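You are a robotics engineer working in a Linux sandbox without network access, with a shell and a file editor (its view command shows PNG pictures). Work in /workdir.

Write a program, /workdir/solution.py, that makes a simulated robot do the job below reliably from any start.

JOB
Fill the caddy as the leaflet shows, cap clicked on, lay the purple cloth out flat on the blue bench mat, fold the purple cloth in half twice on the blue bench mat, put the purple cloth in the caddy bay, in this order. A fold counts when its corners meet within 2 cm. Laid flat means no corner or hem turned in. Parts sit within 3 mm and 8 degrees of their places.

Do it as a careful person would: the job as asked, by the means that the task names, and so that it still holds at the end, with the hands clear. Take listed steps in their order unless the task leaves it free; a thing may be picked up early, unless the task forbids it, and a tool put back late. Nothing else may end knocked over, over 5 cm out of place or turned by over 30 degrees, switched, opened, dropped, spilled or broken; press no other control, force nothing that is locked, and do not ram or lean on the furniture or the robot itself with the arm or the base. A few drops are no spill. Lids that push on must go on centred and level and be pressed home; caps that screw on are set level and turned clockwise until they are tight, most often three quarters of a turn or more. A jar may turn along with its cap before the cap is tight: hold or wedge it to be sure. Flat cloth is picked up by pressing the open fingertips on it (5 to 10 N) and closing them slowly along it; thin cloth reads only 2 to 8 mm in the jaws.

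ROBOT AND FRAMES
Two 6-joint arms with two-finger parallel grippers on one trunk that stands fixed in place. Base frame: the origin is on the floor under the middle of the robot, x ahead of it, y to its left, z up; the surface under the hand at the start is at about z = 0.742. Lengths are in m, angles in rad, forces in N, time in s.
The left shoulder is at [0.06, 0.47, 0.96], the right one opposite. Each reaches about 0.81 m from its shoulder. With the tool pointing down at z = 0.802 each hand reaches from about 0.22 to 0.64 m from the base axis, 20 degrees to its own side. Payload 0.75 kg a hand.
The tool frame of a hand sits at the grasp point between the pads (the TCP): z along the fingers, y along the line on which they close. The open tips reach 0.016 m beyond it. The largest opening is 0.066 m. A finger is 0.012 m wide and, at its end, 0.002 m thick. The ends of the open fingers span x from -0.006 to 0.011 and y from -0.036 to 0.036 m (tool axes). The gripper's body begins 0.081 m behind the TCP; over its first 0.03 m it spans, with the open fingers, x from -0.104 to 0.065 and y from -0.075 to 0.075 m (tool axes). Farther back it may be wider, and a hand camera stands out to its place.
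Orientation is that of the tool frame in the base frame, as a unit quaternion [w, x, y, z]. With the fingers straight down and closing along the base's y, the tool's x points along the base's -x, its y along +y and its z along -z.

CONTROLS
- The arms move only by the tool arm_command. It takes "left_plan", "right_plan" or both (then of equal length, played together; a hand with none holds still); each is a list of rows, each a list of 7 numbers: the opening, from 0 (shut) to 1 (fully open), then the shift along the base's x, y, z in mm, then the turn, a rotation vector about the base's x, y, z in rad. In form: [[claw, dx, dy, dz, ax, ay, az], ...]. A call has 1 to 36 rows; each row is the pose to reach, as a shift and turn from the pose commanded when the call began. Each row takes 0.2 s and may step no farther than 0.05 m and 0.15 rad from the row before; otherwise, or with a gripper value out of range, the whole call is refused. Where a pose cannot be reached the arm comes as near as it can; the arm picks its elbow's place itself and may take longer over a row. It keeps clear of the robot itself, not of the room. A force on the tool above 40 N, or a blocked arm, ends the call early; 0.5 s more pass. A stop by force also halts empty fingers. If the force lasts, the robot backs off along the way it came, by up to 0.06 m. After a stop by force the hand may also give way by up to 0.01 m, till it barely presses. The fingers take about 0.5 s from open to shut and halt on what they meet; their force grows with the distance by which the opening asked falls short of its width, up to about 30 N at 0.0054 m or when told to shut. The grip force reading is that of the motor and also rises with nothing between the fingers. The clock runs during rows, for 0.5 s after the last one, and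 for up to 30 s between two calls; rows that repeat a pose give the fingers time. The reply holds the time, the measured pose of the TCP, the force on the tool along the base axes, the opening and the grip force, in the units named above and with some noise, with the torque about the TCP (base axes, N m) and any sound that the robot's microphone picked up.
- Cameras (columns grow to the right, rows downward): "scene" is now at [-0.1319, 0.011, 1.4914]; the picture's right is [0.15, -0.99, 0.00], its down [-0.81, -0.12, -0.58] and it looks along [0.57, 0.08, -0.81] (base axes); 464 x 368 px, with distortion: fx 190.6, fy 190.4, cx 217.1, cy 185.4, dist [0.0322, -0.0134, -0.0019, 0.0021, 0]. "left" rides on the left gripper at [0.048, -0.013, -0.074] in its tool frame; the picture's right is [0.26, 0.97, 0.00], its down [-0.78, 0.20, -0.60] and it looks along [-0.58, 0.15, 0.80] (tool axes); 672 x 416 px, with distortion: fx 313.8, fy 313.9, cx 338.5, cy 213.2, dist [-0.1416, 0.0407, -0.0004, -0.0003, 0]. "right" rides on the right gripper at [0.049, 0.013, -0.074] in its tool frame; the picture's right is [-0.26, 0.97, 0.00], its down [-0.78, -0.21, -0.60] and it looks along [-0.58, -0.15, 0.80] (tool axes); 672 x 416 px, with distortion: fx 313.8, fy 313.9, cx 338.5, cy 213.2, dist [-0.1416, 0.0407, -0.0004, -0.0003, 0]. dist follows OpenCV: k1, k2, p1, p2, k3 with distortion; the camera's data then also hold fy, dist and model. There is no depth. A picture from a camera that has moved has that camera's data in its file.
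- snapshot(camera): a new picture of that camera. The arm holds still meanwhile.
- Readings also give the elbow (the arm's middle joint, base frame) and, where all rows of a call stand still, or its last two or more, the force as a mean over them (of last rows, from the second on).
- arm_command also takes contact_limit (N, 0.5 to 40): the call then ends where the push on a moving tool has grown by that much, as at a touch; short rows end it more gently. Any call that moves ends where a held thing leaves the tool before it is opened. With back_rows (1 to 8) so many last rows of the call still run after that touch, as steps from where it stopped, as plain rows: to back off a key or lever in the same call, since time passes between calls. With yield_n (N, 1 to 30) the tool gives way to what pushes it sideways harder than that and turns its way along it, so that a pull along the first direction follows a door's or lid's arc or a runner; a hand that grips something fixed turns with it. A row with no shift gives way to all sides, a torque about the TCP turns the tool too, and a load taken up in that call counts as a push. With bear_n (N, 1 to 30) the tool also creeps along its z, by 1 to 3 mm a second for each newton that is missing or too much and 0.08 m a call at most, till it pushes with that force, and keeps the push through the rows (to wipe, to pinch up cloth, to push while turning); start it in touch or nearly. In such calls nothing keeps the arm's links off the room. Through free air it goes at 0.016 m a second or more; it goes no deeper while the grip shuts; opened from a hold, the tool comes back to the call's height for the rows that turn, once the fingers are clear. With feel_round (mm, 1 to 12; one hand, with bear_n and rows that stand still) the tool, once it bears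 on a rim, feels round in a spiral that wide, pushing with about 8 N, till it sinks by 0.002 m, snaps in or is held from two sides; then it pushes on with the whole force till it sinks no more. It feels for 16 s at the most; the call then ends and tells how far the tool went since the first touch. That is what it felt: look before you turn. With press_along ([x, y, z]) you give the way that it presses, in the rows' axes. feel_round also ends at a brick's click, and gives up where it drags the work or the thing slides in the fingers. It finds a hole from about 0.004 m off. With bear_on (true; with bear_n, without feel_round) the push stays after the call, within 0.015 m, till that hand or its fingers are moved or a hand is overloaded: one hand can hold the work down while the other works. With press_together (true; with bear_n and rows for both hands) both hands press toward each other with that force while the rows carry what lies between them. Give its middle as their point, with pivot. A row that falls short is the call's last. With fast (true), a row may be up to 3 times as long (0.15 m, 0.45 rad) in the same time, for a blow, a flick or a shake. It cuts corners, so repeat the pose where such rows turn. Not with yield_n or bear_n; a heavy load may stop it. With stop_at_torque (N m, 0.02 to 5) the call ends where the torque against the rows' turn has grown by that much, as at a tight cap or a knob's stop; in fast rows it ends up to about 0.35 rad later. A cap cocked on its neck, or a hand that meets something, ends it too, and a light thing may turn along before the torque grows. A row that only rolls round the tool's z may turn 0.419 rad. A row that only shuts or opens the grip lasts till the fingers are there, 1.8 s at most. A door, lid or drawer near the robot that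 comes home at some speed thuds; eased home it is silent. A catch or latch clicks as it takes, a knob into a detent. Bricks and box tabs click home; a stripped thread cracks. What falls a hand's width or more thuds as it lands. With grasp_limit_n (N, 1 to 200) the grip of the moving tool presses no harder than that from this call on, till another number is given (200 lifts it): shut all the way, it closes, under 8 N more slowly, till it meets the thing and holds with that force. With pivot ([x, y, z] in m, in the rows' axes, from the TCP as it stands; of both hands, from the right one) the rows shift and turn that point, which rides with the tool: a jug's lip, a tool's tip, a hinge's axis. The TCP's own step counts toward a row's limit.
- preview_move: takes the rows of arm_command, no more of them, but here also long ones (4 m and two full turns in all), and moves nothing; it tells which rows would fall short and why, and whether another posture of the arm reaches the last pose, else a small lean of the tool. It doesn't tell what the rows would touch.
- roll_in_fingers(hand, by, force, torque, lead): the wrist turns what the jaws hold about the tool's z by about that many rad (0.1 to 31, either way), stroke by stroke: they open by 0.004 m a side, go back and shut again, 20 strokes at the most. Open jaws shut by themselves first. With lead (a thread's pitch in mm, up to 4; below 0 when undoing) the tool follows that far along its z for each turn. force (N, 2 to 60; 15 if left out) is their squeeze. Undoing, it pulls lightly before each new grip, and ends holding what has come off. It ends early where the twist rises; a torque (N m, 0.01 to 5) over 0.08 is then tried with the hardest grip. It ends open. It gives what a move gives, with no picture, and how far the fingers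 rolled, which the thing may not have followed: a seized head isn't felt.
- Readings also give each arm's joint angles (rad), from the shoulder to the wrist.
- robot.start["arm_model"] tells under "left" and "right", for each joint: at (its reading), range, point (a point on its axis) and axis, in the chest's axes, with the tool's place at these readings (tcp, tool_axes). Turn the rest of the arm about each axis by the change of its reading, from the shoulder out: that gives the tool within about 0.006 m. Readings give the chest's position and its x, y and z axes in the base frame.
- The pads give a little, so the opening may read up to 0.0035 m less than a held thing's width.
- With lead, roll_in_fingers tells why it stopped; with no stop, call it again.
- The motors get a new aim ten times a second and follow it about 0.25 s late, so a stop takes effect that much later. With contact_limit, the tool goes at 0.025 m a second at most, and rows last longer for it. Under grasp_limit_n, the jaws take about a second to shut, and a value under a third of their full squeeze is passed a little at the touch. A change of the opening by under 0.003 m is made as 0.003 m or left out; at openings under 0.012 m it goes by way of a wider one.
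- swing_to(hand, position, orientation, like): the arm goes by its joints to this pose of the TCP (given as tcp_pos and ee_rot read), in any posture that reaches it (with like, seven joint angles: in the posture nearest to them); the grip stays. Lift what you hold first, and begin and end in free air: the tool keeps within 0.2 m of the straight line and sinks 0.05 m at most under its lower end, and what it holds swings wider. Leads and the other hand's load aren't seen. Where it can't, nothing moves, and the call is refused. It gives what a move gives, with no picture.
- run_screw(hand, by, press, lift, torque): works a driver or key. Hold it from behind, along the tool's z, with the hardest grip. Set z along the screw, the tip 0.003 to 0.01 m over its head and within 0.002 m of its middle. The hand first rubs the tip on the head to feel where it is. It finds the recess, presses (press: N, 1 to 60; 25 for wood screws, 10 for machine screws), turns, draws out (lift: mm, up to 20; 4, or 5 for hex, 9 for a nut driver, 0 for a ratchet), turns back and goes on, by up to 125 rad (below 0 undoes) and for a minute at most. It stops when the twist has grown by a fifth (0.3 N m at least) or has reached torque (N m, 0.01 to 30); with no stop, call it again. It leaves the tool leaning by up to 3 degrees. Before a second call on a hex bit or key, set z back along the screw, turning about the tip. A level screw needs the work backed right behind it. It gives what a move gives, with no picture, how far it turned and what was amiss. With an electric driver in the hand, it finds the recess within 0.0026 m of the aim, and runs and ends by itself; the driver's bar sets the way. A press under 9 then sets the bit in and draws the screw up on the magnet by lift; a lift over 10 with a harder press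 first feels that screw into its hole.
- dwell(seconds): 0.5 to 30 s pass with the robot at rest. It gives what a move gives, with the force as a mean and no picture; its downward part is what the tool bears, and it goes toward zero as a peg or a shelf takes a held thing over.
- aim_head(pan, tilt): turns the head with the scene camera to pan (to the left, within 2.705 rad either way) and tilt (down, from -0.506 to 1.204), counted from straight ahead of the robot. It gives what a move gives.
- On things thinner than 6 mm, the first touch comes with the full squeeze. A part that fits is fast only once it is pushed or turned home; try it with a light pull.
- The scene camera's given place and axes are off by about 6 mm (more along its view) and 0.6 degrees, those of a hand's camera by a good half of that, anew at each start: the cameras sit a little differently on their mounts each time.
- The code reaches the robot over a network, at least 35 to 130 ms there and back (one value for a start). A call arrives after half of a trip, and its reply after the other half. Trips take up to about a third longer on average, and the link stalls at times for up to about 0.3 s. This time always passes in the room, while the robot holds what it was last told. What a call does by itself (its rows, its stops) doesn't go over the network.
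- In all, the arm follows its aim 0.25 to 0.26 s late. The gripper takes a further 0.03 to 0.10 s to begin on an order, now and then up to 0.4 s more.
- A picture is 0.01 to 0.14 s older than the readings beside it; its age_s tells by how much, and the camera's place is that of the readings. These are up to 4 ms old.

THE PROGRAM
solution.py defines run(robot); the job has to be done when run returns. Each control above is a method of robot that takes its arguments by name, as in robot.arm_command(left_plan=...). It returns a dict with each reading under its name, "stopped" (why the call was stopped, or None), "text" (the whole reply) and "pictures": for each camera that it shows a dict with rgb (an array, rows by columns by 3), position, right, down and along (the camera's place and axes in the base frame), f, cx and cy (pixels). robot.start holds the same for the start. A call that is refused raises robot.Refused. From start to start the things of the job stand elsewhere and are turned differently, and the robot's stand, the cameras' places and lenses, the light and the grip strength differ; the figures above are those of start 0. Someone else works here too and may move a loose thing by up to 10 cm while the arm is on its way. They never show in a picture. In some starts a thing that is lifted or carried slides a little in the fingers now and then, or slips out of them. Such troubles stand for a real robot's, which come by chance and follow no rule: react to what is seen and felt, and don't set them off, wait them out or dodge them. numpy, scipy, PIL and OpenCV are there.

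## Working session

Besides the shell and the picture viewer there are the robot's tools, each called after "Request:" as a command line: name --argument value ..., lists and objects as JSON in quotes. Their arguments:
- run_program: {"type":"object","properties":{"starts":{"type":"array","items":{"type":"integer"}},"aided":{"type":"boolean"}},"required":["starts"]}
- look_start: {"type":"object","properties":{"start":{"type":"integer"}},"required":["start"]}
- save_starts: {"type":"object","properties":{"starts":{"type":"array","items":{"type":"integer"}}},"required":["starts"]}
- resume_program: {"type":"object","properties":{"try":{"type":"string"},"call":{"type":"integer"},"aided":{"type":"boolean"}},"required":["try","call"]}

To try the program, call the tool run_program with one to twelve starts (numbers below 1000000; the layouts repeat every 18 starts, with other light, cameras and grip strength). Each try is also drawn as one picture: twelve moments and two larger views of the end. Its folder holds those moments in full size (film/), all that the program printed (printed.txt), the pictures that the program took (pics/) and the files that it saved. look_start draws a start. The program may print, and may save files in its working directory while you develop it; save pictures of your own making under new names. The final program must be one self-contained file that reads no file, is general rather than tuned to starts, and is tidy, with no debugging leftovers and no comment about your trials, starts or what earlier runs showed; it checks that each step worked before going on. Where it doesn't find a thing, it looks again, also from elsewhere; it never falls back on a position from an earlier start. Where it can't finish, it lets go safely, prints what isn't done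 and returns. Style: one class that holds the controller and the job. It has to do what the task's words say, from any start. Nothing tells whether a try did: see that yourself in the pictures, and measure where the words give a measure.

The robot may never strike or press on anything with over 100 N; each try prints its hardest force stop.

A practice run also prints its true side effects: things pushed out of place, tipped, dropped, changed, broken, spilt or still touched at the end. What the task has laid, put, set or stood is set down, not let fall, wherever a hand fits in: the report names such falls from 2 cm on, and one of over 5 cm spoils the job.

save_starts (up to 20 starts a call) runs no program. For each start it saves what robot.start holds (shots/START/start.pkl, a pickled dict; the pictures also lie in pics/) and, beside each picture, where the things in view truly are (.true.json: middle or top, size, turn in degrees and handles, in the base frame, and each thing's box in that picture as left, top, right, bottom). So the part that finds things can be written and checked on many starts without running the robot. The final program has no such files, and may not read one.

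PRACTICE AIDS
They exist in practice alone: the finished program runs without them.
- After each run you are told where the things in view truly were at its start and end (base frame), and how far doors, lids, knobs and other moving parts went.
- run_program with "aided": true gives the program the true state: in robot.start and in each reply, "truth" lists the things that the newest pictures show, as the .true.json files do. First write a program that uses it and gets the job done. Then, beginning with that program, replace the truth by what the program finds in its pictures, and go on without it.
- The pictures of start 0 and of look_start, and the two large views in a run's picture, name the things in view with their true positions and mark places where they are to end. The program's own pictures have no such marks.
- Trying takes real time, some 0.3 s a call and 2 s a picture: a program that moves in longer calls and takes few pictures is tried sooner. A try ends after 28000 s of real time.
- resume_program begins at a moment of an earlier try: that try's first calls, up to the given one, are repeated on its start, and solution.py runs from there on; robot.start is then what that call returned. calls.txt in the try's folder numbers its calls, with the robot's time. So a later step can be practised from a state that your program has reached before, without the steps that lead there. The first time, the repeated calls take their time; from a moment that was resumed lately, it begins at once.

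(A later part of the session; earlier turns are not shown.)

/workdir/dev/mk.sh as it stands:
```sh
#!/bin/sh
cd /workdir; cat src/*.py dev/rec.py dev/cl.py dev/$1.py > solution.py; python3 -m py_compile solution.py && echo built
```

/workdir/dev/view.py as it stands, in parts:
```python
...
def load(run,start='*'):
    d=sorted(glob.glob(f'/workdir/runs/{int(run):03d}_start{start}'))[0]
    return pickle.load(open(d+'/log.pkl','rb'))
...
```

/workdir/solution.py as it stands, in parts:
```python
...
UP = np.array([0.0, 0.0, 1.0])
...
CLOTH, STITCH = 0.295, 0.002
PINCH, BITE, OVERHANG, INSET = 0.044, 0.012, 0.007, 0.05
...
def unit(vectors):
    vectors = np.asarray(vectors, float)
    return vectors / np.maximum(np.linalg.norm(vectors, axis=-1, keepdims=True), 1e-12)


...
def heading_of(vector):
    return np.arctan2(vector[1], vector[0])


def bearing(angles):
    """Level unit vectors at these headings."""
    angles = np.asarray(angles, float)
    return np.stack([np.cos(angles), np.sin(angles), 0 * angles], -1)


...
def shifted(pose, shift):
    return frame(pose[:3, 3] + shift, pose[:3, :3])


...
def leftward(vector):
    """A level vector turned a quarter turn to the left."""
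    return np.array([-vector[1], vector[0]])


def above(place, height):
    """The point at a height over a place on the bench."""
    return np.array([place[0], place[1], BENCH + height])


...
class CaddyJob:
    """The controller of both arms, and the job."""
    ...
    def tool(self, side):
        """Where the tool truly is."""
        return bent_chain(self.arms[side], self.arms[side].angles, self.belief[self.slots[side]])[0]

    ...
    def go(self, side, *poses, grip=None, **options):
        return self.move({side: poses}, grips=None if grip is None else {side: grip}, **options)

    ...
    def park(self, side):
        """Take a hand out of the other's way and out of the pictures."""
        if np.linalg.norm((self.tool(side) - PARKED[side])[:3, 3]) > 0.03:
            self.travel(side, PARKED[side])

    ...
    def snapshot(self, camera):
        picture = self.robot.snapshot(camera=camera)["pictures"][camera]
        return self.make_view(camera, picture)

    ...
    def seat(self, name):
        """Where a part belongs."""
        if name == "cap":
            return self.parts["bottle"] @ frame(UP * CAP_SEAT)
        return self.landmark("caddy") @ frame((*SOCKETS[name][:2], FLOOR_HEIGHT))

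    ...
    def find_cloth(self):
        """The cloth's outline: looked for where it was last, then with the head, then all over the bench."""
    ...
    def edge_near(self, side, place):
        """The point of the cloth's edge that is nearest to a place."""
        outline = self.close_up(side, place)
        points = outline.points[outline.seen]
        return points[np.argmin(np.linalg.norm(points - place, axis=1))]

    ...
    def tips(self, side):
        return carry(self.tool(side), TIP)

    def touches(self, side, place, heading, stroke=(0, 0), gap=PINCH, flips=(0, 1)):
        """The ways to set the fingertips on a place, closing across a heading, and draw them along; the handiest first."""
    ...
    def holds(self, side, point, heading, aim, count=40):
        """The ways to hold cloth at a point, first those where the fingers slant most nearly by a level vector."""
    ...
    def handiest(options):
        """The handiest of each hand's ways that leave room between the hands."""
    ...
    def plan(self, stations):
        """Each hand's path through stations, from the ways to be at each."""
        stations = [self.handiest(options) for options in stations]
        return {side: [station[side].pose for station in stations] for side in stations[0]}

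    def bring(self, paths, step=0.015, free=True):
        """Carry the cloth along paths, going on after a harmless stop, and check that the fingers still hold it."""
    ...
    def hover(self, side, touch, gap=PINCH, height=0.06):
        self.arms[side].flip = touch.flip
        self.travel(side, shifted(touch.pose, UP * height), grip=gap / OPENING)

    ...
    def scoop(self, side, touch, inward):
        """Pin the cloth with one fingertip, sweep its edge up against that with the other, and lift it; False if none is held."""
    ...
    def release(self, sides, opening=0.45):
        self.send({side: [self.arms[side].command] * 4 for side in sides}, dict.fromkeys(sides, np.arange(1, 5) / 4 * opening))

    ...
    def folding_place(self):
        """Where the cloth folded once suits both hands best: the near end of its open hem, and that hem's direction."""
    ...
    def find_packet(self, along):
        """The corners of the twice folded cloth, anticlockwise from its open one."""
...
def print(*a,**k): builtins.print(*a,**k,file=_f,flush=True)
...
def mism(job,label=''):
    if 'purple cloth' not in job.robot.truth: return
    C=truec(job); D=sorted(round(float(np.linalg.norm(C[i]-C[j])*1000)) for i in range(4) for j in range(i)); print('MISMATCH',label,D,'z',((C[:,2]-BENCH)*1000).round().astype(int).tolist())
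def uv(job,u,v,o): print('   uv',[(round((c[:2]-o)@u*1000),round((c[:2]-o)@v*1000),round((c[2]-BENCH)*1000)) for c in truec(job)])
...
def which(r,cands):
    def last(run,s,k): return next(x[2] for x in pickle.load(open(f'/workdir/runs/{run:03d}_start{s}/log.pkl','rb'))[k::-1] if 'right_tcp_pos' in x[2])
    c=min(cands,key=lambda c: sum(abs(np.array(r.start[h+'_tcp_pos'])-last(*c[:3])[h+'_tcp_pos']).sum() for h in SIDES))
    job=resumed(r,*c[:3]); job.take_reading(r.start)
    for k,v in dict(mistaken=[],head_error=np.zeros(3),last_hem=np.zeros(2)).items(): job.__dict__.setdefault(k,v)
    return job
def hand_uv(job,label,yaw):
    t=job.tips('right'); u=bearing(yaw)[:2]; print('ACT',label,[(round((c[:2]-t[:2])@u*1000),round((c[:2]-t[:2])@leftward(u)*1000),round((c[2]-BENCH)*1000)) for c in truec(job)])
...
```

```bash
cd /workdir && cat dev/e64.py | cut -c1-200; sed -n 1,60p dev/rec.py | cut -c1-170; grep -h "uv \[" runs/11[3-7]_start*/log.txt | head -20 | cut -c1-100
```

```text
def main(r):
    job=self=which(r,[(109,20,33),(101,19,165),(101,29,181)]); job.spent=[]
    near,along=job.folding_place()
    global SHIFT
    heading,bay=take(job,along),self.bay()
    start, middle, (ahead, aside) = self.tips("right")[:2], bay[:2, 3], bay[:2, :2].T
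    yaw=heading_of(ahead)
    def see(label,yaw): job.snapshot('right'); hand_uv(job,label,yaw)
    see('held',heading)
    for group in WAY(self,start,middle,ahead,aside,heading,yaw):
        self.bring(self.plan([{"right": ways} for ways in group]))
        see('at %s'%((self.tips('right')-above(middle,0))*1000).round(),heading_of(-self.tool('right')[:2,0]))
    self.cloth=middle
    self.release(["right"], 0.3)
    self.go("right", shifted(self.tool("right"), UP * 0.03 - 0.06 * self.tool("right")[:3, 2]), step=0.015)
    self.travel('right',self.viewpoint('right',ring(middle,0.1),(0,))); self.snapshot('right')
    mism(self,'stowed'); uv(self,ahead,aside,middle)
def take(self,along):
    gap=0.038
    corners = self.find_packet(along); mism(self,'packet')
    along = unit(corners[3] - corners[2])
    middle, inward, heading = corners[2:].mean(0) + SHIFT * along, leftward(along), heading_of(along)
    touch = self.handiest({"right": self.touches("right", middle + (gap / 2 - OVERHANG) * inward, heading, gap / 2 * inward, gap, [0])})["right"]
    print('ACT lean',touch.lean)
    self.park("left"); self.hover("right", touch, gap)
    touch.place = touch.place + (self.edge_near("right", middle) - middle) @ inward * inward
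    self.scoop("right", touch, inward)
    return heading
SHIFT=0.02
def WAY(self,start,middle,ahead,aside,heading,yaw):
    yaw=yaw-0.25; end=middle+0.026*ahead-0.056*aside; back=leftward(bearing(yaw)[:2])
    entry=end+0.115*back
    yield [self.holds("right", above(start + share * (entry - start), h), heading + share * (yaw - heading), np.zeros(2)) for share,h in ((0,0.12),(0.1,0.2),(0.5,0.2),(1,0.2))]
    yield [self.holds("right", above(end+short * back, height), yaw, trail * back) for short, height, trail in ((0.112,0.155,0.1),(0.09,0.128,0.25),(0.058,0.096,0.4),(0.025,0.058,0.5),(0.007,0.033,0.5

# ---- development harness
import pickle, time, builtins
np.set_printoptions(precision=4,suppress=True,linewidth=200)
_f=open('log.txt','w')
def print(*a,**k): builtins.print(*a,**k,file=_f,flush=True)
def dumps_state(job):
    d={k:v for k,v in vars(job).items() if k not in('robot','reading','views')}
    d['arms']={h:SimpleNamespace(**{k:v for k,v in vars(a).items() if k!='first_picture'}) for h,a in job.arms.items()}
    return pickle.dumps(d)
class Rec:
    def __init__(s,robot):
        s.robot=robot; s.start=robot.start; s.Refused=robot.Refused; s.log=[]; s.truth={}; s.job=None; s.keep('start',{},robot.start)
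    def keep(s,name,kw,r):
        for t in r.get('truth') or []: s.truth[t['name']]=t
        r=dict(r)
        if 'pictures' in r: r['pictures']={c:dict(p,rgb=cv2.imencode('.png',np.ascontiguousarray(p['rgb'][...,::-1]))[1].tobytes()) for c,p in r['pictures'].items()}
        if s.job is not None: r['state']=dumps_state(s.job)
        s.log.append((name,kw,r))
    def __getattr__(s,name):
        def f(**kw):
            t=time.time(); r=getattr(s.robot,name)(**kw); r['wall']=time.time()-t
            s.keep(name,kw,r)
            if 'clock' in r:
                keys=('clock','left_','right_','chest','head pan')
                extra=' | '.join(l for l in r['text'].split('\n') if not l.startswith(keys) and 'joints allow' not in l)
                hs=[h for h in SIDES if h+'_plan' in kw]
                print(f"  #{len(s.log)-1} t={r['clock']} {name}",*[f"{h[0]} n={len(kw[h+'_plan'])} p={r[h+'_tcp_pos']} F={r[h+'_contact_force']} gap={r[h+'_finger_gap']} 
            else: print(f"  #{len(s.log)-1} {name} {kw if name=='snapshot' else ''}")
            return r
        return f
    def save(s): pickle.dump(s.log,open('log.pkl','wb'))
def run(robot):
    r=Rec(robot)
    try: main(r)
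    except Exception:
        import traceback; traceback.print_exc(file=_f); builtins.print(traceback.format_exc().strip().split("\n")[-1][-100:])
    finally: r.save()
_B=[[0.642,-0.187],[0.648,-0.327],[0.667,-0.368],[0.497,-0.221],[0.631,-0.42],[0.647,-0.424],[0.472,-0.297],[0.524,-0.116],[0.514,-0.4],[0.522,-0.335],[0.729,-0.419],[0.6
def layout(r): return int(np.argmin(np.linalg.norm(np.array(_B)-r.truth['screen cleaner bottle']['centre'][:2],axis=1)))
def corners(r):
    c=r.truth['purple cloth']; C=np.array(c['own_corners']); print('CLOTH',C.round(3).tolist(),'sides',np.linalg.norm(C-np.roll(C,-1,0),axis=1).round(3),{k:v for k,v in c
def resumed(r,run,start,call):
    """job with the state saved at a snapshot of an earlier try; call counts in that try's own log"""
    log=pickle.load(open(f'/workdir/runs/{run:03d}_start{start}/log.pkl','rb'))
    job=CaddyJob.__new__(CaddyJob); job.__dict__.update(pickle.loads(log[call][2]['state'])); job.robot=r; r.job=job
    job.reading=next((x[2] for x in log[call::-1] if 'left_tcp_pos' in x[2]))
    first=pickle.load(open(f'/workdir/shots/{start%18}/start.pkl','rb'))
    for h,a in job.arms.items(): a.first_picture=a.first_picture if hasattr(a,'first_picture') else first['pictures'][h]
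    for x in log[:call+1]:
        for t in x[2].get('truth') or []: r.truth[t['name']]=t
    return job
   uv [(46, 80, 5), (67, 82, 5), (62, 84, 6), (41, 75, 5)]
   uv [(-16, 5, 1), (-22, -1, 3), (4, 9, -1), (-16, 5, 14)]
```

```bash
cd /workdir && cat src/40_robot.py
```

```text
class CaddyJob:
    """The controller of both arms, and the job."""

    # ------------------------------------------------------------ state and readings

    def __init__(self, robot):
        self.robot = robot
        self.reading = robot.start
        self.arms = {side: self.make_arm(side) for side in SIDES}
        self.slots = {"left": slice(0, 15), "right": slice(15, 30), "mat": slice(30, 33), "caddy": slice(33, 36)}
        self.belief = np.zeros(36)
        self.doubt = None
        self.leaflet, self.head_error = None, np.zeros(3)
        self.parts, self.seated, self.mistaken = {}, [], []
        self.held = None
        self.cloth, self.spent, self.last_hem = None, [], np.zeros(2)

    def make_arm(self, side):
        start = self.robot.start
        model, chest = start["arm_model"][side], np.array(start["chest position"])
        arm = SimpleNamespace(
            home=np.array(model["at"])[JOINTS], points=np.array(model["point"])[JOINTS] + chest,
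            axes=unit(np.array(model["axis"])[JOINTS]), limits=np.array(model["range"])[JOINTS],
            home_pose=frame(model["tcp"] + chest, Rotation.from_matrix(np.transpose(model["tool_axes"])).as_matrix()),
            grip=1.0, flip=0, first_picture=start["pictures"][side])
        arm.angles, arm.command = arm.home.copy(), arm.home.copy()
        arm.given_mount = arm.mount = np.linalg.inv(arm.home_pose) @ self.camera_pose(start["pictures"][side])
        return arm

    @staticmethod
    def camera_pose(picture):
        axes = np.c_[picture["right"], picture["down"], picture["along"]]
        return frame(picture["position"], Rotation.from_matrix(axes).as_matrix())

    def take_reading(self, reply):
        self.reading = reply
        for side, arm in self.arms.items():
            angles = np.array(reply[side + "_joint angles"])[JOINTS]
            pose, jacobian = chain(arm, angles)
            arm.angles = angles + np.linalg.pinv(jacobian[:3]) @ (reply[side + "_tcp_pos"] - pose[:3, 3])

    def tool(self, side):
        """Where the tool truly is."""
        return bent_chain(self.arms[side], self.arms[side].angles, self.belief[self.slots[side]])[0]

    def gap(self, side):
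        return self.reading[side + "_finger_gap"]

    def landmark(self, name):
        return flat_frame(self.belief[self.slots[name]])

    # ------------------------------------------------------------ motion

    def angles_for(self, side, pose, guess=None):
        arm = self.arms[side]
        return joint_angles(arm, pose, arm.angles if guess is None else guess, self.belief[self.slots[side]])

    def send(self, commands, grips=None, **options):
        """Play joint commands as rows; False if the arm stopped or fell short."""
        rows = {side: np.array([self.arms[side].command, *path]) for side, path in commands.items()}
        strides = np.max([[np.linalg.norm(difference(*(chain(self.arms[side], end)[0] for end in ends)).reshape(2, 3),
                                          axis=1) / (0.046, 0.135) for ends in zip(path, path[1:])]
                          for side, path in rows.items()], (0, 2))
        times = np.concatenate([np.linspace(row, row + 1, int(stride) + 2)[1:] for row, stride in enumerate(strides)])
        for first in range(0, len(times), 36):
            plans = {}
            for side, path in rows.items():
                arm, plan = self.arms[side], plans.setdefault(side + "_plan", [])
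                origin = chain(arm, arm.command)[0]
                openings = np.broadcast_to((grips or {}).get(side, arm.grip), len(strides))
                for time in times[first:first + 36]:
                    arm.command = np.array([np.interp(time, range(len(path)), joint) for joint in path.T])
                    arm.grip = float(openings[int(np.ceil(time)) - 1])
                    change = difference(origin, chain(arm, arm.command)[0])
                    plan.append([arm.grip, *(change[:3] * 1000).tolist(), *change[3:].tolist()])
            self.take_reading(self.robot.arm_command(**plans, **options))
            halted = self.reading["stopped"] or "short" in self.reading["text"]
            for side in commands if halted else ():
                self.arms[side].command = self.arms[side].angles.copy()
            if self.held and self.gap("right") < 0.008:
                del self.parts[self.held[0]]
                self.held = None
                raise Slipped("a part slipped out of the fingers")
            if halted:
                return False
        return True

    def move(self, paths, step=0.04, grips=None, free=True, **options):
        """Take the tools through true poses, leading each joint by its friction's dead band."""
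        paths = {side: [self.tool(side), *path] for side, path in paths.items()}
        changes = {side: np.array([difference(*ends) for ends in zip(path, path[1:])]) for side, path in paths.items()}
        lengths = np.max([np.linalg.norm(change.reshape(-1, 2, 3), axis=2) / (step, 0.12)
                          for change in changes.values()], (0, 2))
        times = np.concatenate([np.linspace(leg, leg + 1, int(length) + 2)[1:] for leg, length in enumerate(lengths)])
        last = times[-1] - (times[-2] if len(times) > 1 else 0.0)
        times = np.r_[times[:-1], times[-1] - last * np.array([0.4, 0.12, 0.0])]
        commands, leads = {}, {}
        for side, path in paths.items():
            arm, commands[side] = self.arms[side], []
            angles = anchor = arm.angles
            lead = np.clip(arm.command - angles, -DEAD_BAND, DEAD_BAND)
            for time in times:
                leg = int(np.ceil(time)) - 1
                angles = self.angles_for(side, nudge(path[leg], changes[side][leg] * (time - leg)), angles)[0]
                moved = np.abs(angles - anchor) > 0.001
                lead, anchor = np.where(moved, np.sign(angles - anchor) * DEAD_BAND, lead), np.where(moved, angles, anchor)
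                commands[side].append(angles + lead)
            leads[side] = lead
        done = self.send(commands, grips, **options)
        for side in paths if done and free else ():
            self.arms[side].command = self.arms[side].angles + leads[side]
        return done

    def go(self, side, *poses, grip=None, **options):
        return self.move({side: poses}, grips=None if grip is None else {side: grip}, **options)

    def set_grip(self, side, grip, **options):
        return self.send({side: [self.arms[side].command]}, {side: grip}, **options)

    def obstacles(self, *skipped, arm=None):
        """The things on the bench, and an arm if asked, as a tree of points."""
        points = [carry(self.leaflet, leaflet_points())]
        if arm:
            tool, hand = self.tool(arm), hand_points(self.gap(arm))
            wrist, ball = carry(tool, (0, 0, -HAND)), 0.04 * unit(lattice((-1, -1, -1), *2 * np.eye(3), spacing=0.7))
            bones = [lattice(wrist, end - wrist, spacing=0.03) for end in (self.reading[arm + "_elbow"], carry(tool, (0, 0, -0.13)))]
            points += [carry(tool, hand), (np.vstack(bones)[:, None] + ball).reshape(-1, 3)]
        points += [] if "caddy" in skipped else [carry(self.landmark("caddy"), caddy_points())]
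        points += [carry(pose, part_points(name)) for name, pose in self.parts.items() if name not in skipped]
        return cKDTree(np.vstack(points))

    @staticmethod
    def clearance(obstacles, points, poses, spacing=0.012):
        """How near points that ride with the tool come to the obstacles on the way through these poses."""
        way = [poses[0]]
        for start, end in zip(poses, poses[1:]):
            change = difference(start, end)
            count = int((np.linalg.norm(change[:3]) + 0.15 * np.linalg.norm(change[3:])) / spacing) + 1
            way += [nudge(start, change * (index + 1) / count) for index in range(count)]
        placed = np.array([carry(pose, points) for pose in way])
        from_trunk = np.maximum(placed[..., 0] - TRUNK_FRONT, placed[..., 2] - TRUNK_TOP).min() - 0.012
        from_bench = (placed[..., 2] + 0.012 * (points[:, 2] > -0.03)).min() - BENCH
        return min(obstacles.query(placed, distance_upper_bound=0.03)[0].min(), from_trunk, from_bench, 0.03)

    def reaches(self, side, *poses):
        """Whether the arm goes through these poses well within its joints' range."""
        angles = np.array([posture(self.arms[side], pose) for pose in poses])
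        return bool(np.all((angles > EASY_RANGE[0]) & (angles < EASY_RANGE[1])) and np.all(np.abs(np.diff(angles[:, 5])) < 3))

    def heading(self, side, point):
        """The direction in which an arm points when it reaches for a point."""
        return heading_of(np.asarray(point)[:2] - self.arms[side].points[0][:2])

    def travel(self, side, goal, grip=None):
        """Go to a pose by the shortest of several ways that keeps the hand and its load clear of the things."""
        start, obstacles = self.tool(side), self.obstacles(*self.held[:1] if self.held else (), arm=OTHER[side])
        points = hand_points(max(self.gap(side), (grip or 0) * OPENING))
        if self.held:
            points = np.vstack([points, carry(self.held[1], part_points(self.held[0]))])
        wanted = min(0.025, *(self.clearance(obstacles, points, [end]) - 0.002 for end in (start, goal)))
        best = (-np.inf, None)
        for height, retreat in ((0, 0), (0.88, 0), (0.94, 0), (0.94, 0.06), (1.0, 0.06), (1.0, 0.14), (1.1, 0.14)):
            stops = [shifted(end, UP * max(height - end[2, 3], 0) - retreat * bearing(self.heading(side, end[:3, 3])))
                     for end in (start, goal) if height]
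            if all(self.reaches(side, pose) for pose in stops):
                way = self.by_joints(side, [start, *stops, goal])
                best = max(best, (self.clearance(obstacles, points, [start, *way], 0.02), way), key=lambda option: option[0])
            if best[0] >= wanted:
                break
        if best[0]<wanted: print('    travel',len(best[1]),round(best[0],3),round(wanted,3))
        self.go(side, *best[1], grip=grip, step=0.045)
        if np.linalg.norm((self.tool(side) - goal)[:3, 3]) > 0.03:
            raise Trouble(f"the {side} arm was stopped on its way")

    def by_joints(self, side, stops):
        """The poses that a tool passes while the joints turn evenly from each stop to the next."""
        arm, way = self.arms[side], []
        for start, end in zip(stops, stops[1:]):
            first, last = posture(arm, start), posture(arm, end)
            count = int(max(np.linalg.norm((end - start)[:3, 3]) / 0.036, np.linalg.norm(last - first) / 0.13)) + 1
            way += [chain(arm, angles)[0] for angles in np.linspace(first, last, count + 1)[1:-1]] + [end]
        return way

    def park(self, side):
        """Take a hand out of the other's way and out of the pictures."""
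        if np.linalg.norm((self.tool(side) - PARKED[side])[:3, 3]) > 0.03:
            self.travel(side, PARKED[side])

    # ------------------------------------------------------------ looking

    def snapshot(self, camera):
        picture = self.robot.snapshot(camera=camera)["pictures"][camera]
        return self.make_view(camera, picture)

    def make_view(self, camera, picture):
        rgb = cv2.GaussianBlur(picture["rgb"].astype(np.float32), (0, 0), 0.7)
        view = SimpleNamespace(camera=camera, rgb=rgb, maps=colour_maps(rgb), pose=self.camera_pose(picture),
                               focal=np.array([picture["f"], picture.get("fy", picture["f"])]),
                               centre=np.array([picture["cx"], picture["cy"]]),
                               distortion=picture.get("dist", np.zeros(5)), clear=np.ones(rgb.shape[:2], np.float32))
        if camera in SIDES:
            view.angles, view.gap = self.arms[camera].angles, self.gap(camera)
        return view

    def fit_mount(self, side, views):
        """Find how the camera sits on its hand from the outline of the open fingers."""
        arm, edges = self.arms[side], finger_edges(views[0].gap)
        brightest = SimpleNamespace(**vars(views[0]))
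        brightest.rgb = np.max([view.rgb for view in views], 0)
        brightest.maps = colour_maps(brightest.rgb)

        def mount(change):
            return arm.given_mount @ nudge(np.eye(4), change)
        fit = fit_edges(brightest, lambda change: outline_pixels(brightest, edges, np.eye(4), mount(change)),
                        edges.colours, np.diag([0.003, 0.003, 0.007, 0.005, 0.005, 0.005]) ** 2, 0.5)
        arm.mount = mount(fit.found)
        return fit

    def register(self, view):
        """Correct a hand picture's pose, and the belief about arm, mat and caddy, by the edges it shows."""
        side, arm = view.camera, self.arms[view.camera]
        view.clear = view.past_fingers = finger_mask(view, arm.mount, view.gap, 4)
        view.pose = bent_chain(arm, view.angles, self.belief[self.slots[side]])[0] @ arm.mount
        view.clear = hide(view, carry(self.leaflet, leaflet_points()[::7]), 6).clear
        if self.held:
            view.clear = hide(view, carry(self.tool(side) @ self.held[1], part_points(self.held[0])), 8).clear

        def tool_at(errors):
            return bent_chain(arm, view.angles, errors)[0]
        errors = self.belief[self.slots[side]]
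        tool = tool_at(errors)
        link = np.zeros((12, 36))
        link[:6, self.slots[side]] = slopes(lambda values: difference(tool, tool_at(values)), errors)[1]
        link[6:, 30:] = np.eye(6)
        spread = link @ self.doubt @ link.T + np.diag(np.r_[POSE_NOISE, np.zeros(6)] ** 2)
        mat = mat_edges()
        caddy = caddy_edges(carry(np.linalg.inv(self.landmark("caddy")) @ tool, arm.mount[:3, 3]))

        def place(change):
            camera, places = nudge(tool, change[:6]) @ arm.mount, self.belief[30:] + change[6:]
            return np.concatenate([outline_pixels(view, mat, flat_frame(places[:3]), camera),
                                   outline_pixels(view, caddy, flat_frame(places[3:]), camera)], 1)
        fit = fit_edges(view, place, np.r_[mat.colours, caddy.colours], spread)
        gain = self.doubt @ link.T @ np.linalg.inv(spread)
        self.belief = self.belief + gain @ fit.found
        self.doubt = self.doubt - gain @ (spread - fit.spread) @ gain.T
        view.tool = nudge(tool, fit.found[:6])
        view.pose, view.clear = view.tool @ arm.mount, view.past_fingers
        for name in self.seated:
            self.parts[name] = self.seat(name)
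        count = len(mat.colours)
        view.caddy_share = (fit.heed[count:].sum() + 5) / (fit.in_view[count:].sum() + 5)
        return fit

    def unsettle(self, shift=0.003):
        """Allow for the caddy having slid."""
        self.doubt[33:, 33:] += np.diag([shift, shift, 6 * shift]) ** 2

    def look(self, side):
        view = self.snapshot(side)
        fit = self.register(view)
        print('    look',(fit.found*1000).round(1),int(fit.heed.sum()),fit.in_view.sum(),'caddy',round(view.caddy_share,2))
        return view

    @staticmethod
    def find_landmark(view, name):
        """Where the mat, the caddy or the leaflet stands in the head's picture, and how well it fits there."""
        if name == "mat":
            half, reach, height = MAT_HALF, 12, 0.0
            patches = [(-half, half, {"mat": 3, "any": -1})]
        elif name == "caddy":
            (x, y), reach, height = CADDY_HALF, 40, RIM_HEIGHT
            patches = [((-x, -y), (FOAM_NEAR, y), {"light": 1, "mat": -2}),
                       ((FOAM_NEAR, -y), (x, y), {"dark": 2, "light": -1, "mat": -2}),
                       ((-x - 0.02, -y - 0.02), (x + 0.02, y + 0.02), {"mat": 1})]
        else:
            y, reach, height = LEAFLET_HALF, 28, 0.0
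            patches = [((0, -y), (0.1, y), {"light": 1, "mat": -3}), ((-0.04, -y), (0, y), {"mat": 2}),
                       ((0, -y - 0.04), (0.06, y + 0.04), {"mat": 1})]
        place = best_placement(view, patches, np.radians(np.arange(-reach, reach + 1, 4)), BENCH + height)
        eye = carry(np.linalg.inv(flat_frame(place)), view.pose[:3, 3])
        edges = {"mat": mat_edges(), "caddy": caddy_edges(eye), "leaflet": leaflet_edges()}[name]
        fit = fit_edges(view, lambda change: outline_pixels(view, edges, flat_frame(place + change)),
                        edges.colours, np.diag([0.012, 0.012, 0.03]) ** 2)
        return place + fit.found, fit.heed.mean()

    def calibrate(self, side, poses):
        """Take pictures from these poses and learn how the arm truly stands, in the order that explains them best."""
        views = []
        for pose in poses:
            self.travel(side, pose, grip=1.0)
            views.append(self.snapshot(side))
        self.fit_mount(side, views)
        belief, doubt = self.belief, self.doubt

        def learn(first, start):
            self.belief, self.doubt = start, doubt
            return sum(self.register(view).heed.sum() for view in views[first:] + views[:first]), first, self.belief
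        tries = [learn(first, belief) for first in range(len(views))]
        print('CAL',side,[round(t[0]) for t in tries],round(learn(*max(tries, key=lambda attempt: attempt[:2])[1:])[0]))
        return views

    def survey(self):
        """Find the bench's things and learn how the right arm truly stands."""
        self.move({side: [shifted(PARKED[side], UP * 0.04)] for side in SIDES})
        scene = self.snapshot("scene")
        caddy, leaflet = self.find_landmark(scene, "caddy")[0], self.find_landmark(scene, "leaflet")[0]
        self.leaflet = flat_frame(leaflet)
        bare = scene
        for points in (trunk_points(), carry(self.leaflet, leaflet_points()), carry(flat_frame(caddy), caddy_points())):
            bare = hide(bare, points)
        self.belief[30:] = np.r_[self.find_landmark(bare, "mat")[0], caddy]
        self.doubt = np.diag(np.r_[ARM_ERRORS, ARM_ERRORS, [0.004, 0.004, 0.015] * 2] ** 2)
        for axis in (30, 31):
            self.doubt[np.ix_([axis, axis + 3], [axis, axis + 3])] += 0.010 ** 2
        self.doubt[30, 30] += 0.008 ** 2
        views = self.calibrate("right", self.lookouts())
        self.head_error = self.belief[33:] - caddy
        self.leaflet = self.landmark("caddy") @ np.linalg.inv(flat_frame(caddy)) @ self.leaflet
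        self.find_parts(views, PROFILES)

    def lookouts(self):
        """Poses from which the right hand sees the caddy and the mat around it."""
        x, y = self.belief[33:35]
        return [tool_pose((x + ahead, y + aside, height), heading, lean) for ahead, aside, height, heading, lean in
                ((-0.02, -0.10, 1.0, 0.7, 0.05), (0.06, -0.07, 1.0, 0.0, 0.45), (0.0, 0.03, 0.96, -0.4, -0.1),
                 (0.03, 0.13, 1.0, 0.2, 0.4), (0.0, 0.18, 1.0, 0.6, 0.05))]
```

```bash
cd /workdir && cat > dev/e65.py <<'E'
def main(r):
    job=self=which(r,[(118,2,133)]); job.spent=[]
    near,along=job.folding_place()
    corners = self.find_packet(along); mism(self,'packet')
    gap=0.038
    middle, inward = corners[1:3].mean(0), leftward(unit(corners[2] - corners[1]))
    heading=heading_of(inward)-np.pi/2
    touch = self.handiest({"right": self.touches("right", middle + (gap / 2 - OVERHANG) * inward, heading, gap / 2 * inward, gap, [0])})["right"]
    print('ACT lean',touch.lean)
    self.park("left"); self.hover("right", touch, gap)
    touch.place = touch.place + (self.edge_near("right", middle) - middle) @ inward * inward
    self.scoop("right", touch, inward)
    bay=self.bay(); ahead,aside=bay[:2,:2].T; middle=bay[:2,3]; yaw=heading_of(ahead)
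    def see(label): job.snapshot('scene'); mism(self,label); hand_uv(job,label,heading_of(-self.tool('right')[:2,0]))
    see('held')
    start=self.tips('right')[:2]; entry=middle+0.16*aside
    def at(p,h,y,trail): return {"right":self.holds("right",above(p,h),y,trail*leftward(bearing(y)[:2]))}
    groups=[[at(start+s*(entry-start),h,heading+s*(yaw-heading),0.4) for s,h in ((0.3,0.03),(0.65,0.04),(1,0.06))],
            [at(middle+v*aside,h,yaw,0.45) for v,h in ((0.125,0.075),(0.08,0.075))],
            [at(middle+v*aside,h,yaw,0.45) for v,h in ((0.03,0.055),(-0.03,0.035))],
            [at(middle+v*aside,h,yaw,0.45) for v,h in ((-0.062,0.024),)]]
    for g in groups:
        self.bring(self.plan(g)); see('at %s'%((self.tips('right')-above(middle,0))*1000).round())
    self.cloth=middle
    self.release(["right"], 0.3)
    self.go("right", shifted(self.tool("right"), UP * 0.03 - 0.06 * self.tool("right")[:3, 2]), step=0.015)
    self.find_cloth()
    mism(self,'stowed'); uv(self,ahead,aside,middle)
E
sh dev/mk.sh e65; cat > /tmp/fp.py <<'E'
import pickle,glob,sys
exec(open('/workdir/solution.py').read().split('# ---- development harness')[0])
for d in ['118_start2']+[p.split('/')[-2] for p in sorted(glob.glob('/workdir/runs/1[01]*/log.pkl'))]:
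    try: log=pickle.load(open(f'/workdir/runs/{d}/log.pkl','rb'))
    except Exception: continue
    st=[x[2]['state'] for x in log if 'state' in x[2]][-1]
    job=CaddyJob.__new__(CaddyJob); job.__dict__.update(pickle.loads(st))
    if 'bottle' not in job.parts: continue
    job.parts['bottle']=job.seat('bottle')
    near,along=job.folding_place(); across=-leftward(along)
    S=near+CLOTH/2*(along+across/2); K=near+CLOTH/2*(1.5*along+across); b=job.bay()[:2,3]
    print(d,'near',near.round(2),'hd',round(np.degrees(heading_of(along))),'S',S.round(2),'r',np.linalg.norm(S-(0.06,-0.47)).round(2),'K',K.round(2),'bay',b.round(2),'yaw',round(np.degrees(job.belief[35])))
E
python3 /tmp/fp.py 2>&1 | awk '!s[$(NF-3) $(NF-2)]++' | head -20
```

```text
built
118_start2 near [ 0.26 -0.1 ] hd 70 S [0.37 0.01] r 0.58 K [0.47 0.06] bay [ 0.3  -0.34] yaw 0
100_start11 near [ 0.26 -0.02] hd 36 S [0.42 0.01] r 0.6 K [ 0.53 -0.01] bay [ 0.4  -0.28] yaw 1
100_start5 near [ 0.25 -0.09] hd 41 S [ 0.41 -0.05] r 0.54 K [ 0.51 -0.06] bay [ 0.39 -0.44] yaw 0
101_start19 near [ 0.25 -0.  ] hd 33 S [0.41 0.01] r 0.6 K [ 0.52 -0.01] bay [ 0.31 -0.33] yaw 1
101_start35 near [ 0.26 -0.07] hd 44 S [ 0.42 -0.02] r 0.57 K [ 0.52 -0.02] bay [ 0.35 -0.38] yaw 0
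102_start19 near [ 0.25 -0.  ] hd 33 S [0.41 0.01] r 0.6 K [ 0.52 -0.01] bay [ 0.31 -0.34] yaw 1
```

Request:
resume_program --try "118_start2" --call 133 --aided true

```text
start 2: the program ran to its end; ended at 341 s after 4 calls; force stops 0; side effects: none; picture: runs/119_start2/film.png
truly, at the start (base frame, m): screen cleaner bottle middle [0.667, -0.368, 0.791], turned 75.0 degrees; swab tube middle [0.611, -0.435, 0.784], turned -158.0 degrees; dust brush middle [0.513, -0.465, 0.793], turned -114.0 degrees; spray cap middle [0.558, -0.4, 0.756], turned -14.0 degrees; purple cloth middle [0.383, 0.35, 0.755], its own corners [[0.433, 0.407, 0.746], [0.349, 0.379, 0.741], [0.28, 0.267, 0.741], [0.485, 0.322, 0.741]], 26% lying open; blue bench mat top [0.455, -0.15, 0.742], turned -90.0 degrees; caddy bay top [0.301, -0.335, 0.746], turned -90.0 degrees; cleaning caddy middle [0.335, -0.335, 0.757], turned -90.0 degrees; leaflet middle [0.657, -0.084, 0.875], turned -105.0 degrees
truly, at the end (base frame, m): screen cleaner bottle middle [0.667, -0.368, 0.791], turned 75.0 degrees; swab tube middle [0.611, -0.435, 0.784], turned -158.0 degrees; dust brush middle [0.513, -0.465, 0.793], turned -114.0 degrees; spray cap middle [0.558, -0.4, 0.756], turned -14.0 degrees; purple cloth middle [0.463, 0.051, 0.747], its own corners [[0.453, 0.145, 0.745], [0.464, 0.154, 0.754], [0.453, 0.149, 0.76], [0.455, 0.141, 0.743]], 26% lying open; blue bench mat top [0.455, -0.15, 0.742], turned -90.0 degrees; caddy bay top [0.301, -0.335, 0.746], turned -90.0 degrees; cleaning caddy middle [0.335, -0.335, 0.757], turned -90.0 degrees; back cover middle [0.385, -0.755, 0.748], turned -95.0 degrees; slim battery middle [0.53, -0.665, 0.756],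 turned -90.0 degrees; leaflet middle [0.657, -0.084, 0.875], turned -105.0 degrees; main board middle [0.53, -0.755, 0.756], turned -90.0 degrees; board rest middle [0.53, -0.755, 0.747], turned -90.0 degrees
<run_path>.Trouble: the hands cannot get there
```

```bash
cd /workdir && python3 - <<'E'
s=open('dev/e65.py').read()
a=s.index("    heading=heading_of(inward)-np.pi/2"); b=s.index("    print('ACT lean'")
s=s[:a]+'''    heading=heading_of(inward)-np.pi/2; normal=inward
    for skew in (0,-0.15,-0.3,-0.45,-0.6,-0.75):
        inward=leftward(bearing(heading+skew)[:2])
        ways=self.touches("right", middle + (gap / 2 - OVERHANG) * inward, heading+skew, gap / 2 * inward, gap, [0])
        print('ACT skew',skew,[round(w.lean,1) for w in ways])
        if ways: break
    touch=ways[0]; heading+=skew
'''+s[b:]
s=s.replace("middle) - middle) @ inward * inward","middle) - middle) @ normal * normal")
s=s.replace('''    def at(p,h,y,trail): return {"right":self.holds("right",above(p,h),y,trail*leftward(bearing(y)[:2]))}''','''    def at(p,h,y,trail): return {"right":self.holds("right",above(p,h),y,trail*leftward(bearing(y)[:2]))}
    yaw+=skew/2''')
open('dev/e65.py','w').write(s)
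E
sh dev/mk.sh e65
```

```text
built
```

Request:
resume_program --try "118_start2" --call 133 --aided true

```text
start 2: the program ran to its end; ended at 396 s after 34 calls; force stops 0; side effects: none; picture: runs/120_start2/film.png
truly, at the start (base frame, m): screen cleaner bottle middle [0.667, -0.368, 0.791], turned 75.0 degrees; swab tube middle [0.611, -0.435, 0.784], turned -158.0 degrees; dust brush middle [0.513, -0.465, 0.793], turned -114.0 degrees; spray cap middle [0.558, -0.4, 0.756], turned -14.0 degrees; purple cloth middle [0.383, 0.35, 0.755], its own corners [[0.433, 0.407, 0.746], [0.349, 0.379, 0.741], [0.28, 0.267, 0.741], [0.485, 0.322, 0.741]], 26% lying open; blue bench mat top [0.455, -0.15, 0.742], turned -90.0 degrees; caddy bay top [0.301, -0.335, 0.746], turned -90.0 degrees; cleaning caddy middle [0.335, -0.335, 0.757], turned -90.0 degrees; leaflet middle [0.657, -0.084, 0.875], turned -105.0 degrees
truly, at the end (base frame, m): screen cleaner bottle middle [0.667, -0.368, 0.791], turned 75.0 degrees; swab tube middle [0.611, -0.435, 0.784], turned -158.0 degrees; dust brush middle [0.513, -0.465, 0.793], turned -114.0 degrees; spray cap middle [0.558, -0.4, 0.756], turned -14.0 degrees; purple cloth middle [0.303, -0.342, 0.751], its own corners [[0.249, -0.263, 0.749], [0.248, -0.255, 0.76], [0.228, -0.273, 0.763], [0.252, -0.264, 0.747]], 28% lying open; blue bench mat top [0.455, -0.15, 0.742], turned -90.0 degrees; caddy bay top [0.301, -0.335, 0.746], turned -90.0 degrees; red scrap tray middle [0.38, 0.57, 0.754], turned -90.0 degrees; cleaning caddy middle [0.335, -0.335, 0.757], turned -90.0 degrees; grey bumper middle [0.313, 0.795, 0.771], turned -90.0 degrees; phone bezel middle [0.38, 0.795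, 0.77], turned -90.0 degrees; cracked display middle [0.38, 0.795, 0.768], turned -90.0 degrees; rugged phone body middle [0.38, 0.795, 0.763], turned -90.0 degrees; orange bumper middle [0.446, 0.795, 0.771], turned -90.0 degrees
```

```bash
cd /workdir; grep "ACT\|MISM\|uv\|rror\|pinched" runs/120_start2/log.txt | cut -c1-170; ls runs/120_start2/pics | head -30 | tr '\n' ' '; cat dev/z2.py | head -20
```

```text
MISMATCH packet [5, 13, 16, 17, 19, 19] z [3, 12, 18, 1]
   uv [(-16, -1, 3), (-2, 2, 12), (-13, -3, 18), (-18, 3, 1)]
ACT packet [158. 161. 154. 146.] [7. 6. 2. 6.]
MISMATCH packet [5, 13, 16, 17, 19, 19] z [3, 12, 18, 1]
ACT skew 0 []
ACT skew -0.15 []
ACT skew -0.3 []
ACT skew -0.45 [np.float64(-0.3), np.float64(-0.4), np.float64(-0.5), np.float64(-0.6)]
ACT lean -0.30000000000000004
    pinched scoop 0.0031
MISMATCH held [6, 13, 17, 18, 20, 21] z [3, 14, 19, 1]
ACT held [(-117, 52, 3), (-121, 66, 14), (-121, 53, 19), (-112, 52, 1)]
MISMATCH at [  6. 164.  75.] [5, 19, 19, 21, 22, 31] z [3, 17, 4, 1]
ACT at [  6. 164.  75.] [(-64, 93, 3), (-63, 105, 17), (-81, 84, 4), (-60, 92, 1)]
MISMATCH at [ 1. 81. 78.] [4, 17, 20, 20, 23, 32] z [3, 14, 1, 1]
ACT at [ 1. 81. 78.] [(-71, 92, 3), (-71, 105, 14), (-88, 81, 1), (-67, 91, 1)]
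MISMATCH at [ -2. -29.  34.] [4, 22, 23, 24, 27, 30] z [7, 29, 21, 5]
ACT at [ -2. -29.  34.] [(-79, 114, 7), (-80, 114, 29), (-97, 100, 21), (-76, 114, 5)]
MISMATCH at [ -3. -60.  23.] [4, 14, 17, 27, 27, 30] z [7, 19, 20, 5]
ACT at [ -3. -60.  23.] [(-77, 120, 7), (-80, 127, 19), (-97, 106, 20), (-74, 119, 5)]
MISMATCH stowed [4, 14, 16, 27, 27, 30] z [7, 18, 21, 5]
   uv [(-52, 75, 7), (-53, 83, 18), (-73, 65, 21), (-49, 74, 5)]
167_left.json 167_left.png 169_left.json 169_left.png 171_left.json 171_left.png 175_right.json 175_right.png 189_scene.json 189_scene.png 191_scene.json 191_scene.png 193_scene.json 193_scene.png 195_scene.json 195_scene.png 197_scene.json 197_scene.png 201_right.json 201_right.png 203_right.json 203_right.png # z2.py cols width RUN:START:K[:cam] ... : pictures side by side
import sys,pickle,cv2,numpy as np
cols,W=int(sys.argv[1]),int(sys.argv[2]); L={}; out=[]
for a in sys.argv[3:]:
    run,st,k,*cam=a.split(':'); key=(run,st)
    if key not in L: L[key]=pickle.load(open(f'/workdir/runs/{int(run):03d}_start{st}/log.pkl','rb'))
    P=L[key][int(k)][2]['pictures']; p=P[cam[0]] if cam else next(iter(P.values()))
    im=cv2.imdecode(np.frombuffer(p['rgb'],np.uint8),1); im=cv2.resize(im,(W//cols,W//cols*416//672),interpolation=cv2.INTER_AREA); cv2.putText(im,a,(4,14),0,0.5,(0,255,255)); out.append(im)
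out+=[0*out[0]]*(-len(out)%cols)
cv2.imwrite('/workdir/pics/a.png',np.vstack([np.hstack(out[i:i+cols]) for i in range(0,len(out),cols)]))
```

```bash
cd /workdir && python3 - <<'E'
import cv2,numpy as np
o=[]
for k in (189,191,193,195,197):
    im=cv2.imread(f'runs/120_start2/pics/{k}_scene.png'); o.append(cv2.resize(im[130:290,190:400],(420,320),interpolation=cv2.INTER_CUBIC))
im=cv2.imread('runs/120_start2/pics/203_right.png'); o.append(cv2.resize(im[0:400,80:605],(420,320),interpolation=cv2.INTER_AREA))
cv2.imwrite('pics/a.png',np.vstack([np.hstack(o[:3]),np.hstack(o[3:])]))
E
```

```text
(no output)
```

View /workdir/pics/a.png

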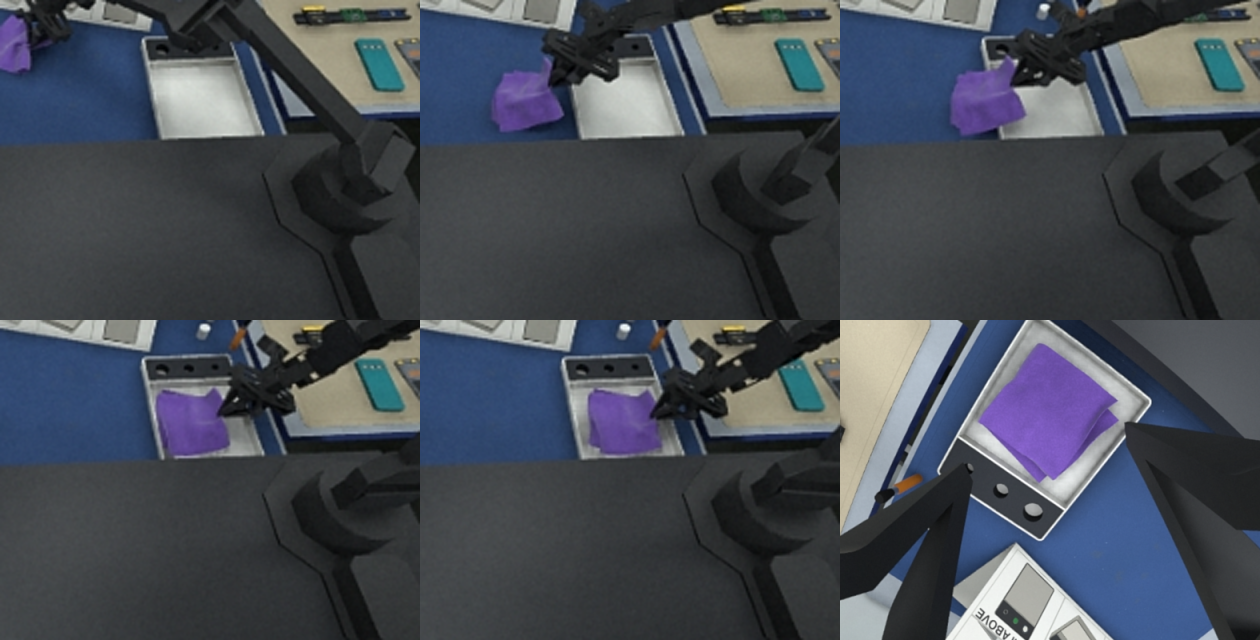

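```bash
cd /workdir && python3 - <<'E'
s=open('dev/e65.py').read()
a=s.index("    see('held')"); b=s.index("    self.cloth=middle")
s=s[:a]+'''    start=self.tips('right')[:2]; tail=start+0.12*normal
    stops=np.array([start,middle+0.19*aside-0.012*ahead,middle-0.062*aside])
    way=np.vstack([np.linspace(a,b,int(np.linalg.norm(b-a)/0.03)+2)[1:] for a,b in zip(stops,stops[1:])])
    st=[]
    for p in way:
        back=unit(tail-p); tail=p+0.12*back; v=(p-middle)@aside
        h=np.interp(v,(-0.062,-0.03,0.03,0.08,0.125,0.2),(0.024,0.035,0.055,0.072,0.072,0.028))
        st.append({"right":self.holds("right",above(p,h),heading_of(back)-np.pi/2+skew,0.4*back)})
    n=len(st)
    for g in (st[:3],st[3:n-9],st[n-9:n-5],st[n-5:]):
        self.bring(self.plan(g)); mism(self,'at %s'%((self.tips('right')-above(middle,0))*1000).round()); hand_uv(job,'',heading_of(-self.tool('right')[:2,0])-skew)
'''+s[b:]
open('dev/e65.py','w').write(s)
E
sed -i 's/self.bring(self.plan(g)); mism/self.bring(self.plan(g)); job.snapshot("scene"); mism/' dev/e65.py; sh dev/mk.sh e65
```

```text
built
```

Request:
resume_program --try "118_start2" --call 133 --aided true

```text
start 2: the program ran to its end; ended at 394 s after 30 calls; force stops 0; side effects: none; picture: runs/121_start2/film.png
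truly, at the start (base frame, m): screen cleaner bottle middle [0.667, -0.368, 0.791], turned 75.0 degrees; swab tube middle [0.611, -0.435, 0.784], turned -158.0 degrees; dust brush middle [0.513, -0.465, 0.793], turned -114.0 degrees; spray cap middle [0.558, -0.4, 0.756], turned -14.0 degrees; purple cloth middle [0.383, 0.35, 0.755], its own corners [[0.433, 0.407, 0.746], [0.349, 0.379, 0.741], [0.28, 0.267, 0.741], [0.485, 0.322, 0.741]], 26% lying open; blue bench mat top [0.455, -0.15, 0.742], turned -90.0 degrees; caddy bay top [0.301, -0.335, 0.746], turned -90.0 degrees; cleaning caddy middle [0.335, -0.335, 0.757], turned -90.0 degrees; leaflet middle [0.657, -0.084, 0.875], turned -105.0 degrees
truly, at the end (base frame, m): screen cleaner bottle middle [0.667, -0.368, 0.791], turned 75.0 degrees; swab tube middle [0.611, -0.435, 0.784], turned -158.0 degrees; dust brush middle [0.513, -0.465, 0.793], turned -114.0 degrees; spray cap middle [0.558, -0.4, 0.756], turned -14.0 degrees; purple cloth middle [0.305, -0.346, 0.751], its own corners [[0.259, -0.262, 0.749], [0.26, -0.251, 0.759], [0.248, -0.265, 0.763], [0.262, -0.265, 0.747]], 27% lying open; blue bench mat top [0.455, -0.15, 0.742], turned -90.0 degrees; caddy bay top [0.301, -0.335, 0.746], turned -90.0 degrees; red scrap tray middle [0.38, 0.57, 0.754], turned -90.0 degrees; cleaning caddy middle [0.335, -0.335, 0.757], turned -90.0 degrees; grey bumper middle [0.313, 0.795, 0.771], turned -90.0 degrees; phone bezel middle [0.38, 0.795, 0.77], turned -90.0 degrees; cracked display middle [0.38, 0.795, 0.768], turned -90.0 degrees; rugged phone body middle [0.38, 0.795, 0.763], turned -90.0 degrees; orange bumper middle [0.446, 0.795, 0.771], turned -90.0 degrees
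```

```bash
cd /workdir; grep "ACT\|MISM\|uv\|rror\|pinched" runs/121_start2/log.txt | tail -n +9 | cut -c1-170
```

```text
ACT lean -0.30000000000000004
    pinched scoop 0.0033
MISMATCH at [ 96. 293.  33.] [6, 12, 15, 17, 19, 20] z [3, 14, 18, 1]
ACT  [(-50, 126, 3), (-45, 138, 14), (-52, 129, 18), (-45, 123, 1)]
MISMATCH at [ -9. 192.  43.] [5, 14, 16, 17, 19, 20] z [3, 15, 18, 1]
ACT  [(-41, 126, 3), (-36, 137, 15), (-45, 126, 18), (-37, 122, 1)]
MISMATCH at [-6. 79. 75.] [5, 14, 17, 17, 18, 20] z [3, 14, 14, 1]
ACT  [(-54, 101, 3), (-51, 114, 14), (-62, 101, 14), (-50, 99, 1)]
MISMATCH at [ -5. -60.  22.] [4, 16, 18, 19, 19, 22] z [7, 19, 22, 5]
ACT  [(-36, 137, 7), (-35, 147, 19), (-48, 135, 22), (-34, 134, 5)]
MISMATCH stowed [5, 15, 18, 19, 19, 21] z [7, 17, 21, 5]
   uv [(-42, 76, 7), (-41, 87, 17), (-53, 73, 21), (-39, 73, 5)]
```

```bash
cd /workdir && grep -n "snapshot\|MISM\|ACT" runs/118_start2/log.txt | sed -n '/#9[5-9]/,/#135/p' | cut -c1-100 | tr '\n' '|'; grep -n "^OVERHANG\|^PINCH\|^INSET\|OVERHANG *=\|PINCH *=" src/*.py; python3 - <<'E'
import pickle,numpy as np
L=pickle.load(open('/workdir/runs/118_start2/log.pkl','rb'))
for k in range(95,136):
    t=[x for x in L[k][2].get('truth') or [] if x['name']=='purple cloth']
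    if t and L[k][0]=='snapshot': print(k,L[k][1]['camera'],(np.array(t[0]['own_corners'])*1000-(0,0,742)).round().astype(int).tolist())
E
```

```text
141:  #95 snapshot {'camera': 'left'}|144:ACT true [297 298 296 295] [1 2 1 1]|148:  #97 snapshot {'camera': 'left'}|150:ACT slide 0.0 [39, 13]|152:  #99 snapshot {'camera': 'right'}|154:ACT slide 2.0 [32, 38]|168:  #111 snapshot {'camera': 'left'}|171:  #113 snapshot {'camera': 'left'}|173:MISMATCH half 0.302 0.134 0.53 [6, 17, 292, 294, 294, 296] z [3, 22, 18, 1]|176:  #116 snapshot {'camera': 'left'}|195:  #127 snapshot {'camera': 'left'}|197:ACT stayed 0.0 0.65 0.0044 [[240, 55, -43], [-17, 37, 10], [-15, 37, -1], [240, 49, -44]]|203:  #133 snapshot {'camera': 'left'}|206:  #135 snapshot {'camera': 'left'}|src/10_geom.py:37:PINCH, BITE, OVERHANG, INSET = 0.044, 0.012, 0.007, 0.05
95 left [[223, 150, 1], [223, -148, 2], [519, -147, 1], [520, 148, 1]]
97 left [[223, 150, 1], [223, -148, 2], [519, -147, 1], [520, 148, 1]]
99 right [[223, 150, 1], [223, -148, 2], [519, -147, 1], [520, 148, 1]]
111 left [[453, 146, 3], [265, -80, 22], [277, -92, 18], [456, 141, 1]]
113 left [[453, 146, 3], [266, -80, 22], [277, -92, 18], [456, 141, 1]]
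116 left [[453, 146, 3], [264, -85, 9], [266, -88, 7], [456, 141, 1]]
127 left [[451, 145, 2], [297, -62, 55], [298, -60, 44], [455, 141, 1]]
133 left [[453, 145, 3], [464, 154, 12], [453, 149, 18], [455, 141, 1]]
135 left [[453, 145, 3], [464, 154, 12], [453, 149, 18], [455, 141, 1]]
```

```bash
cd /workdir && python3 dev/z2.py 3 1650 118:2:111 118:2:113 118:2:116 118:2:127 118:2:133 118:2:135
```

```text
(no output)
```

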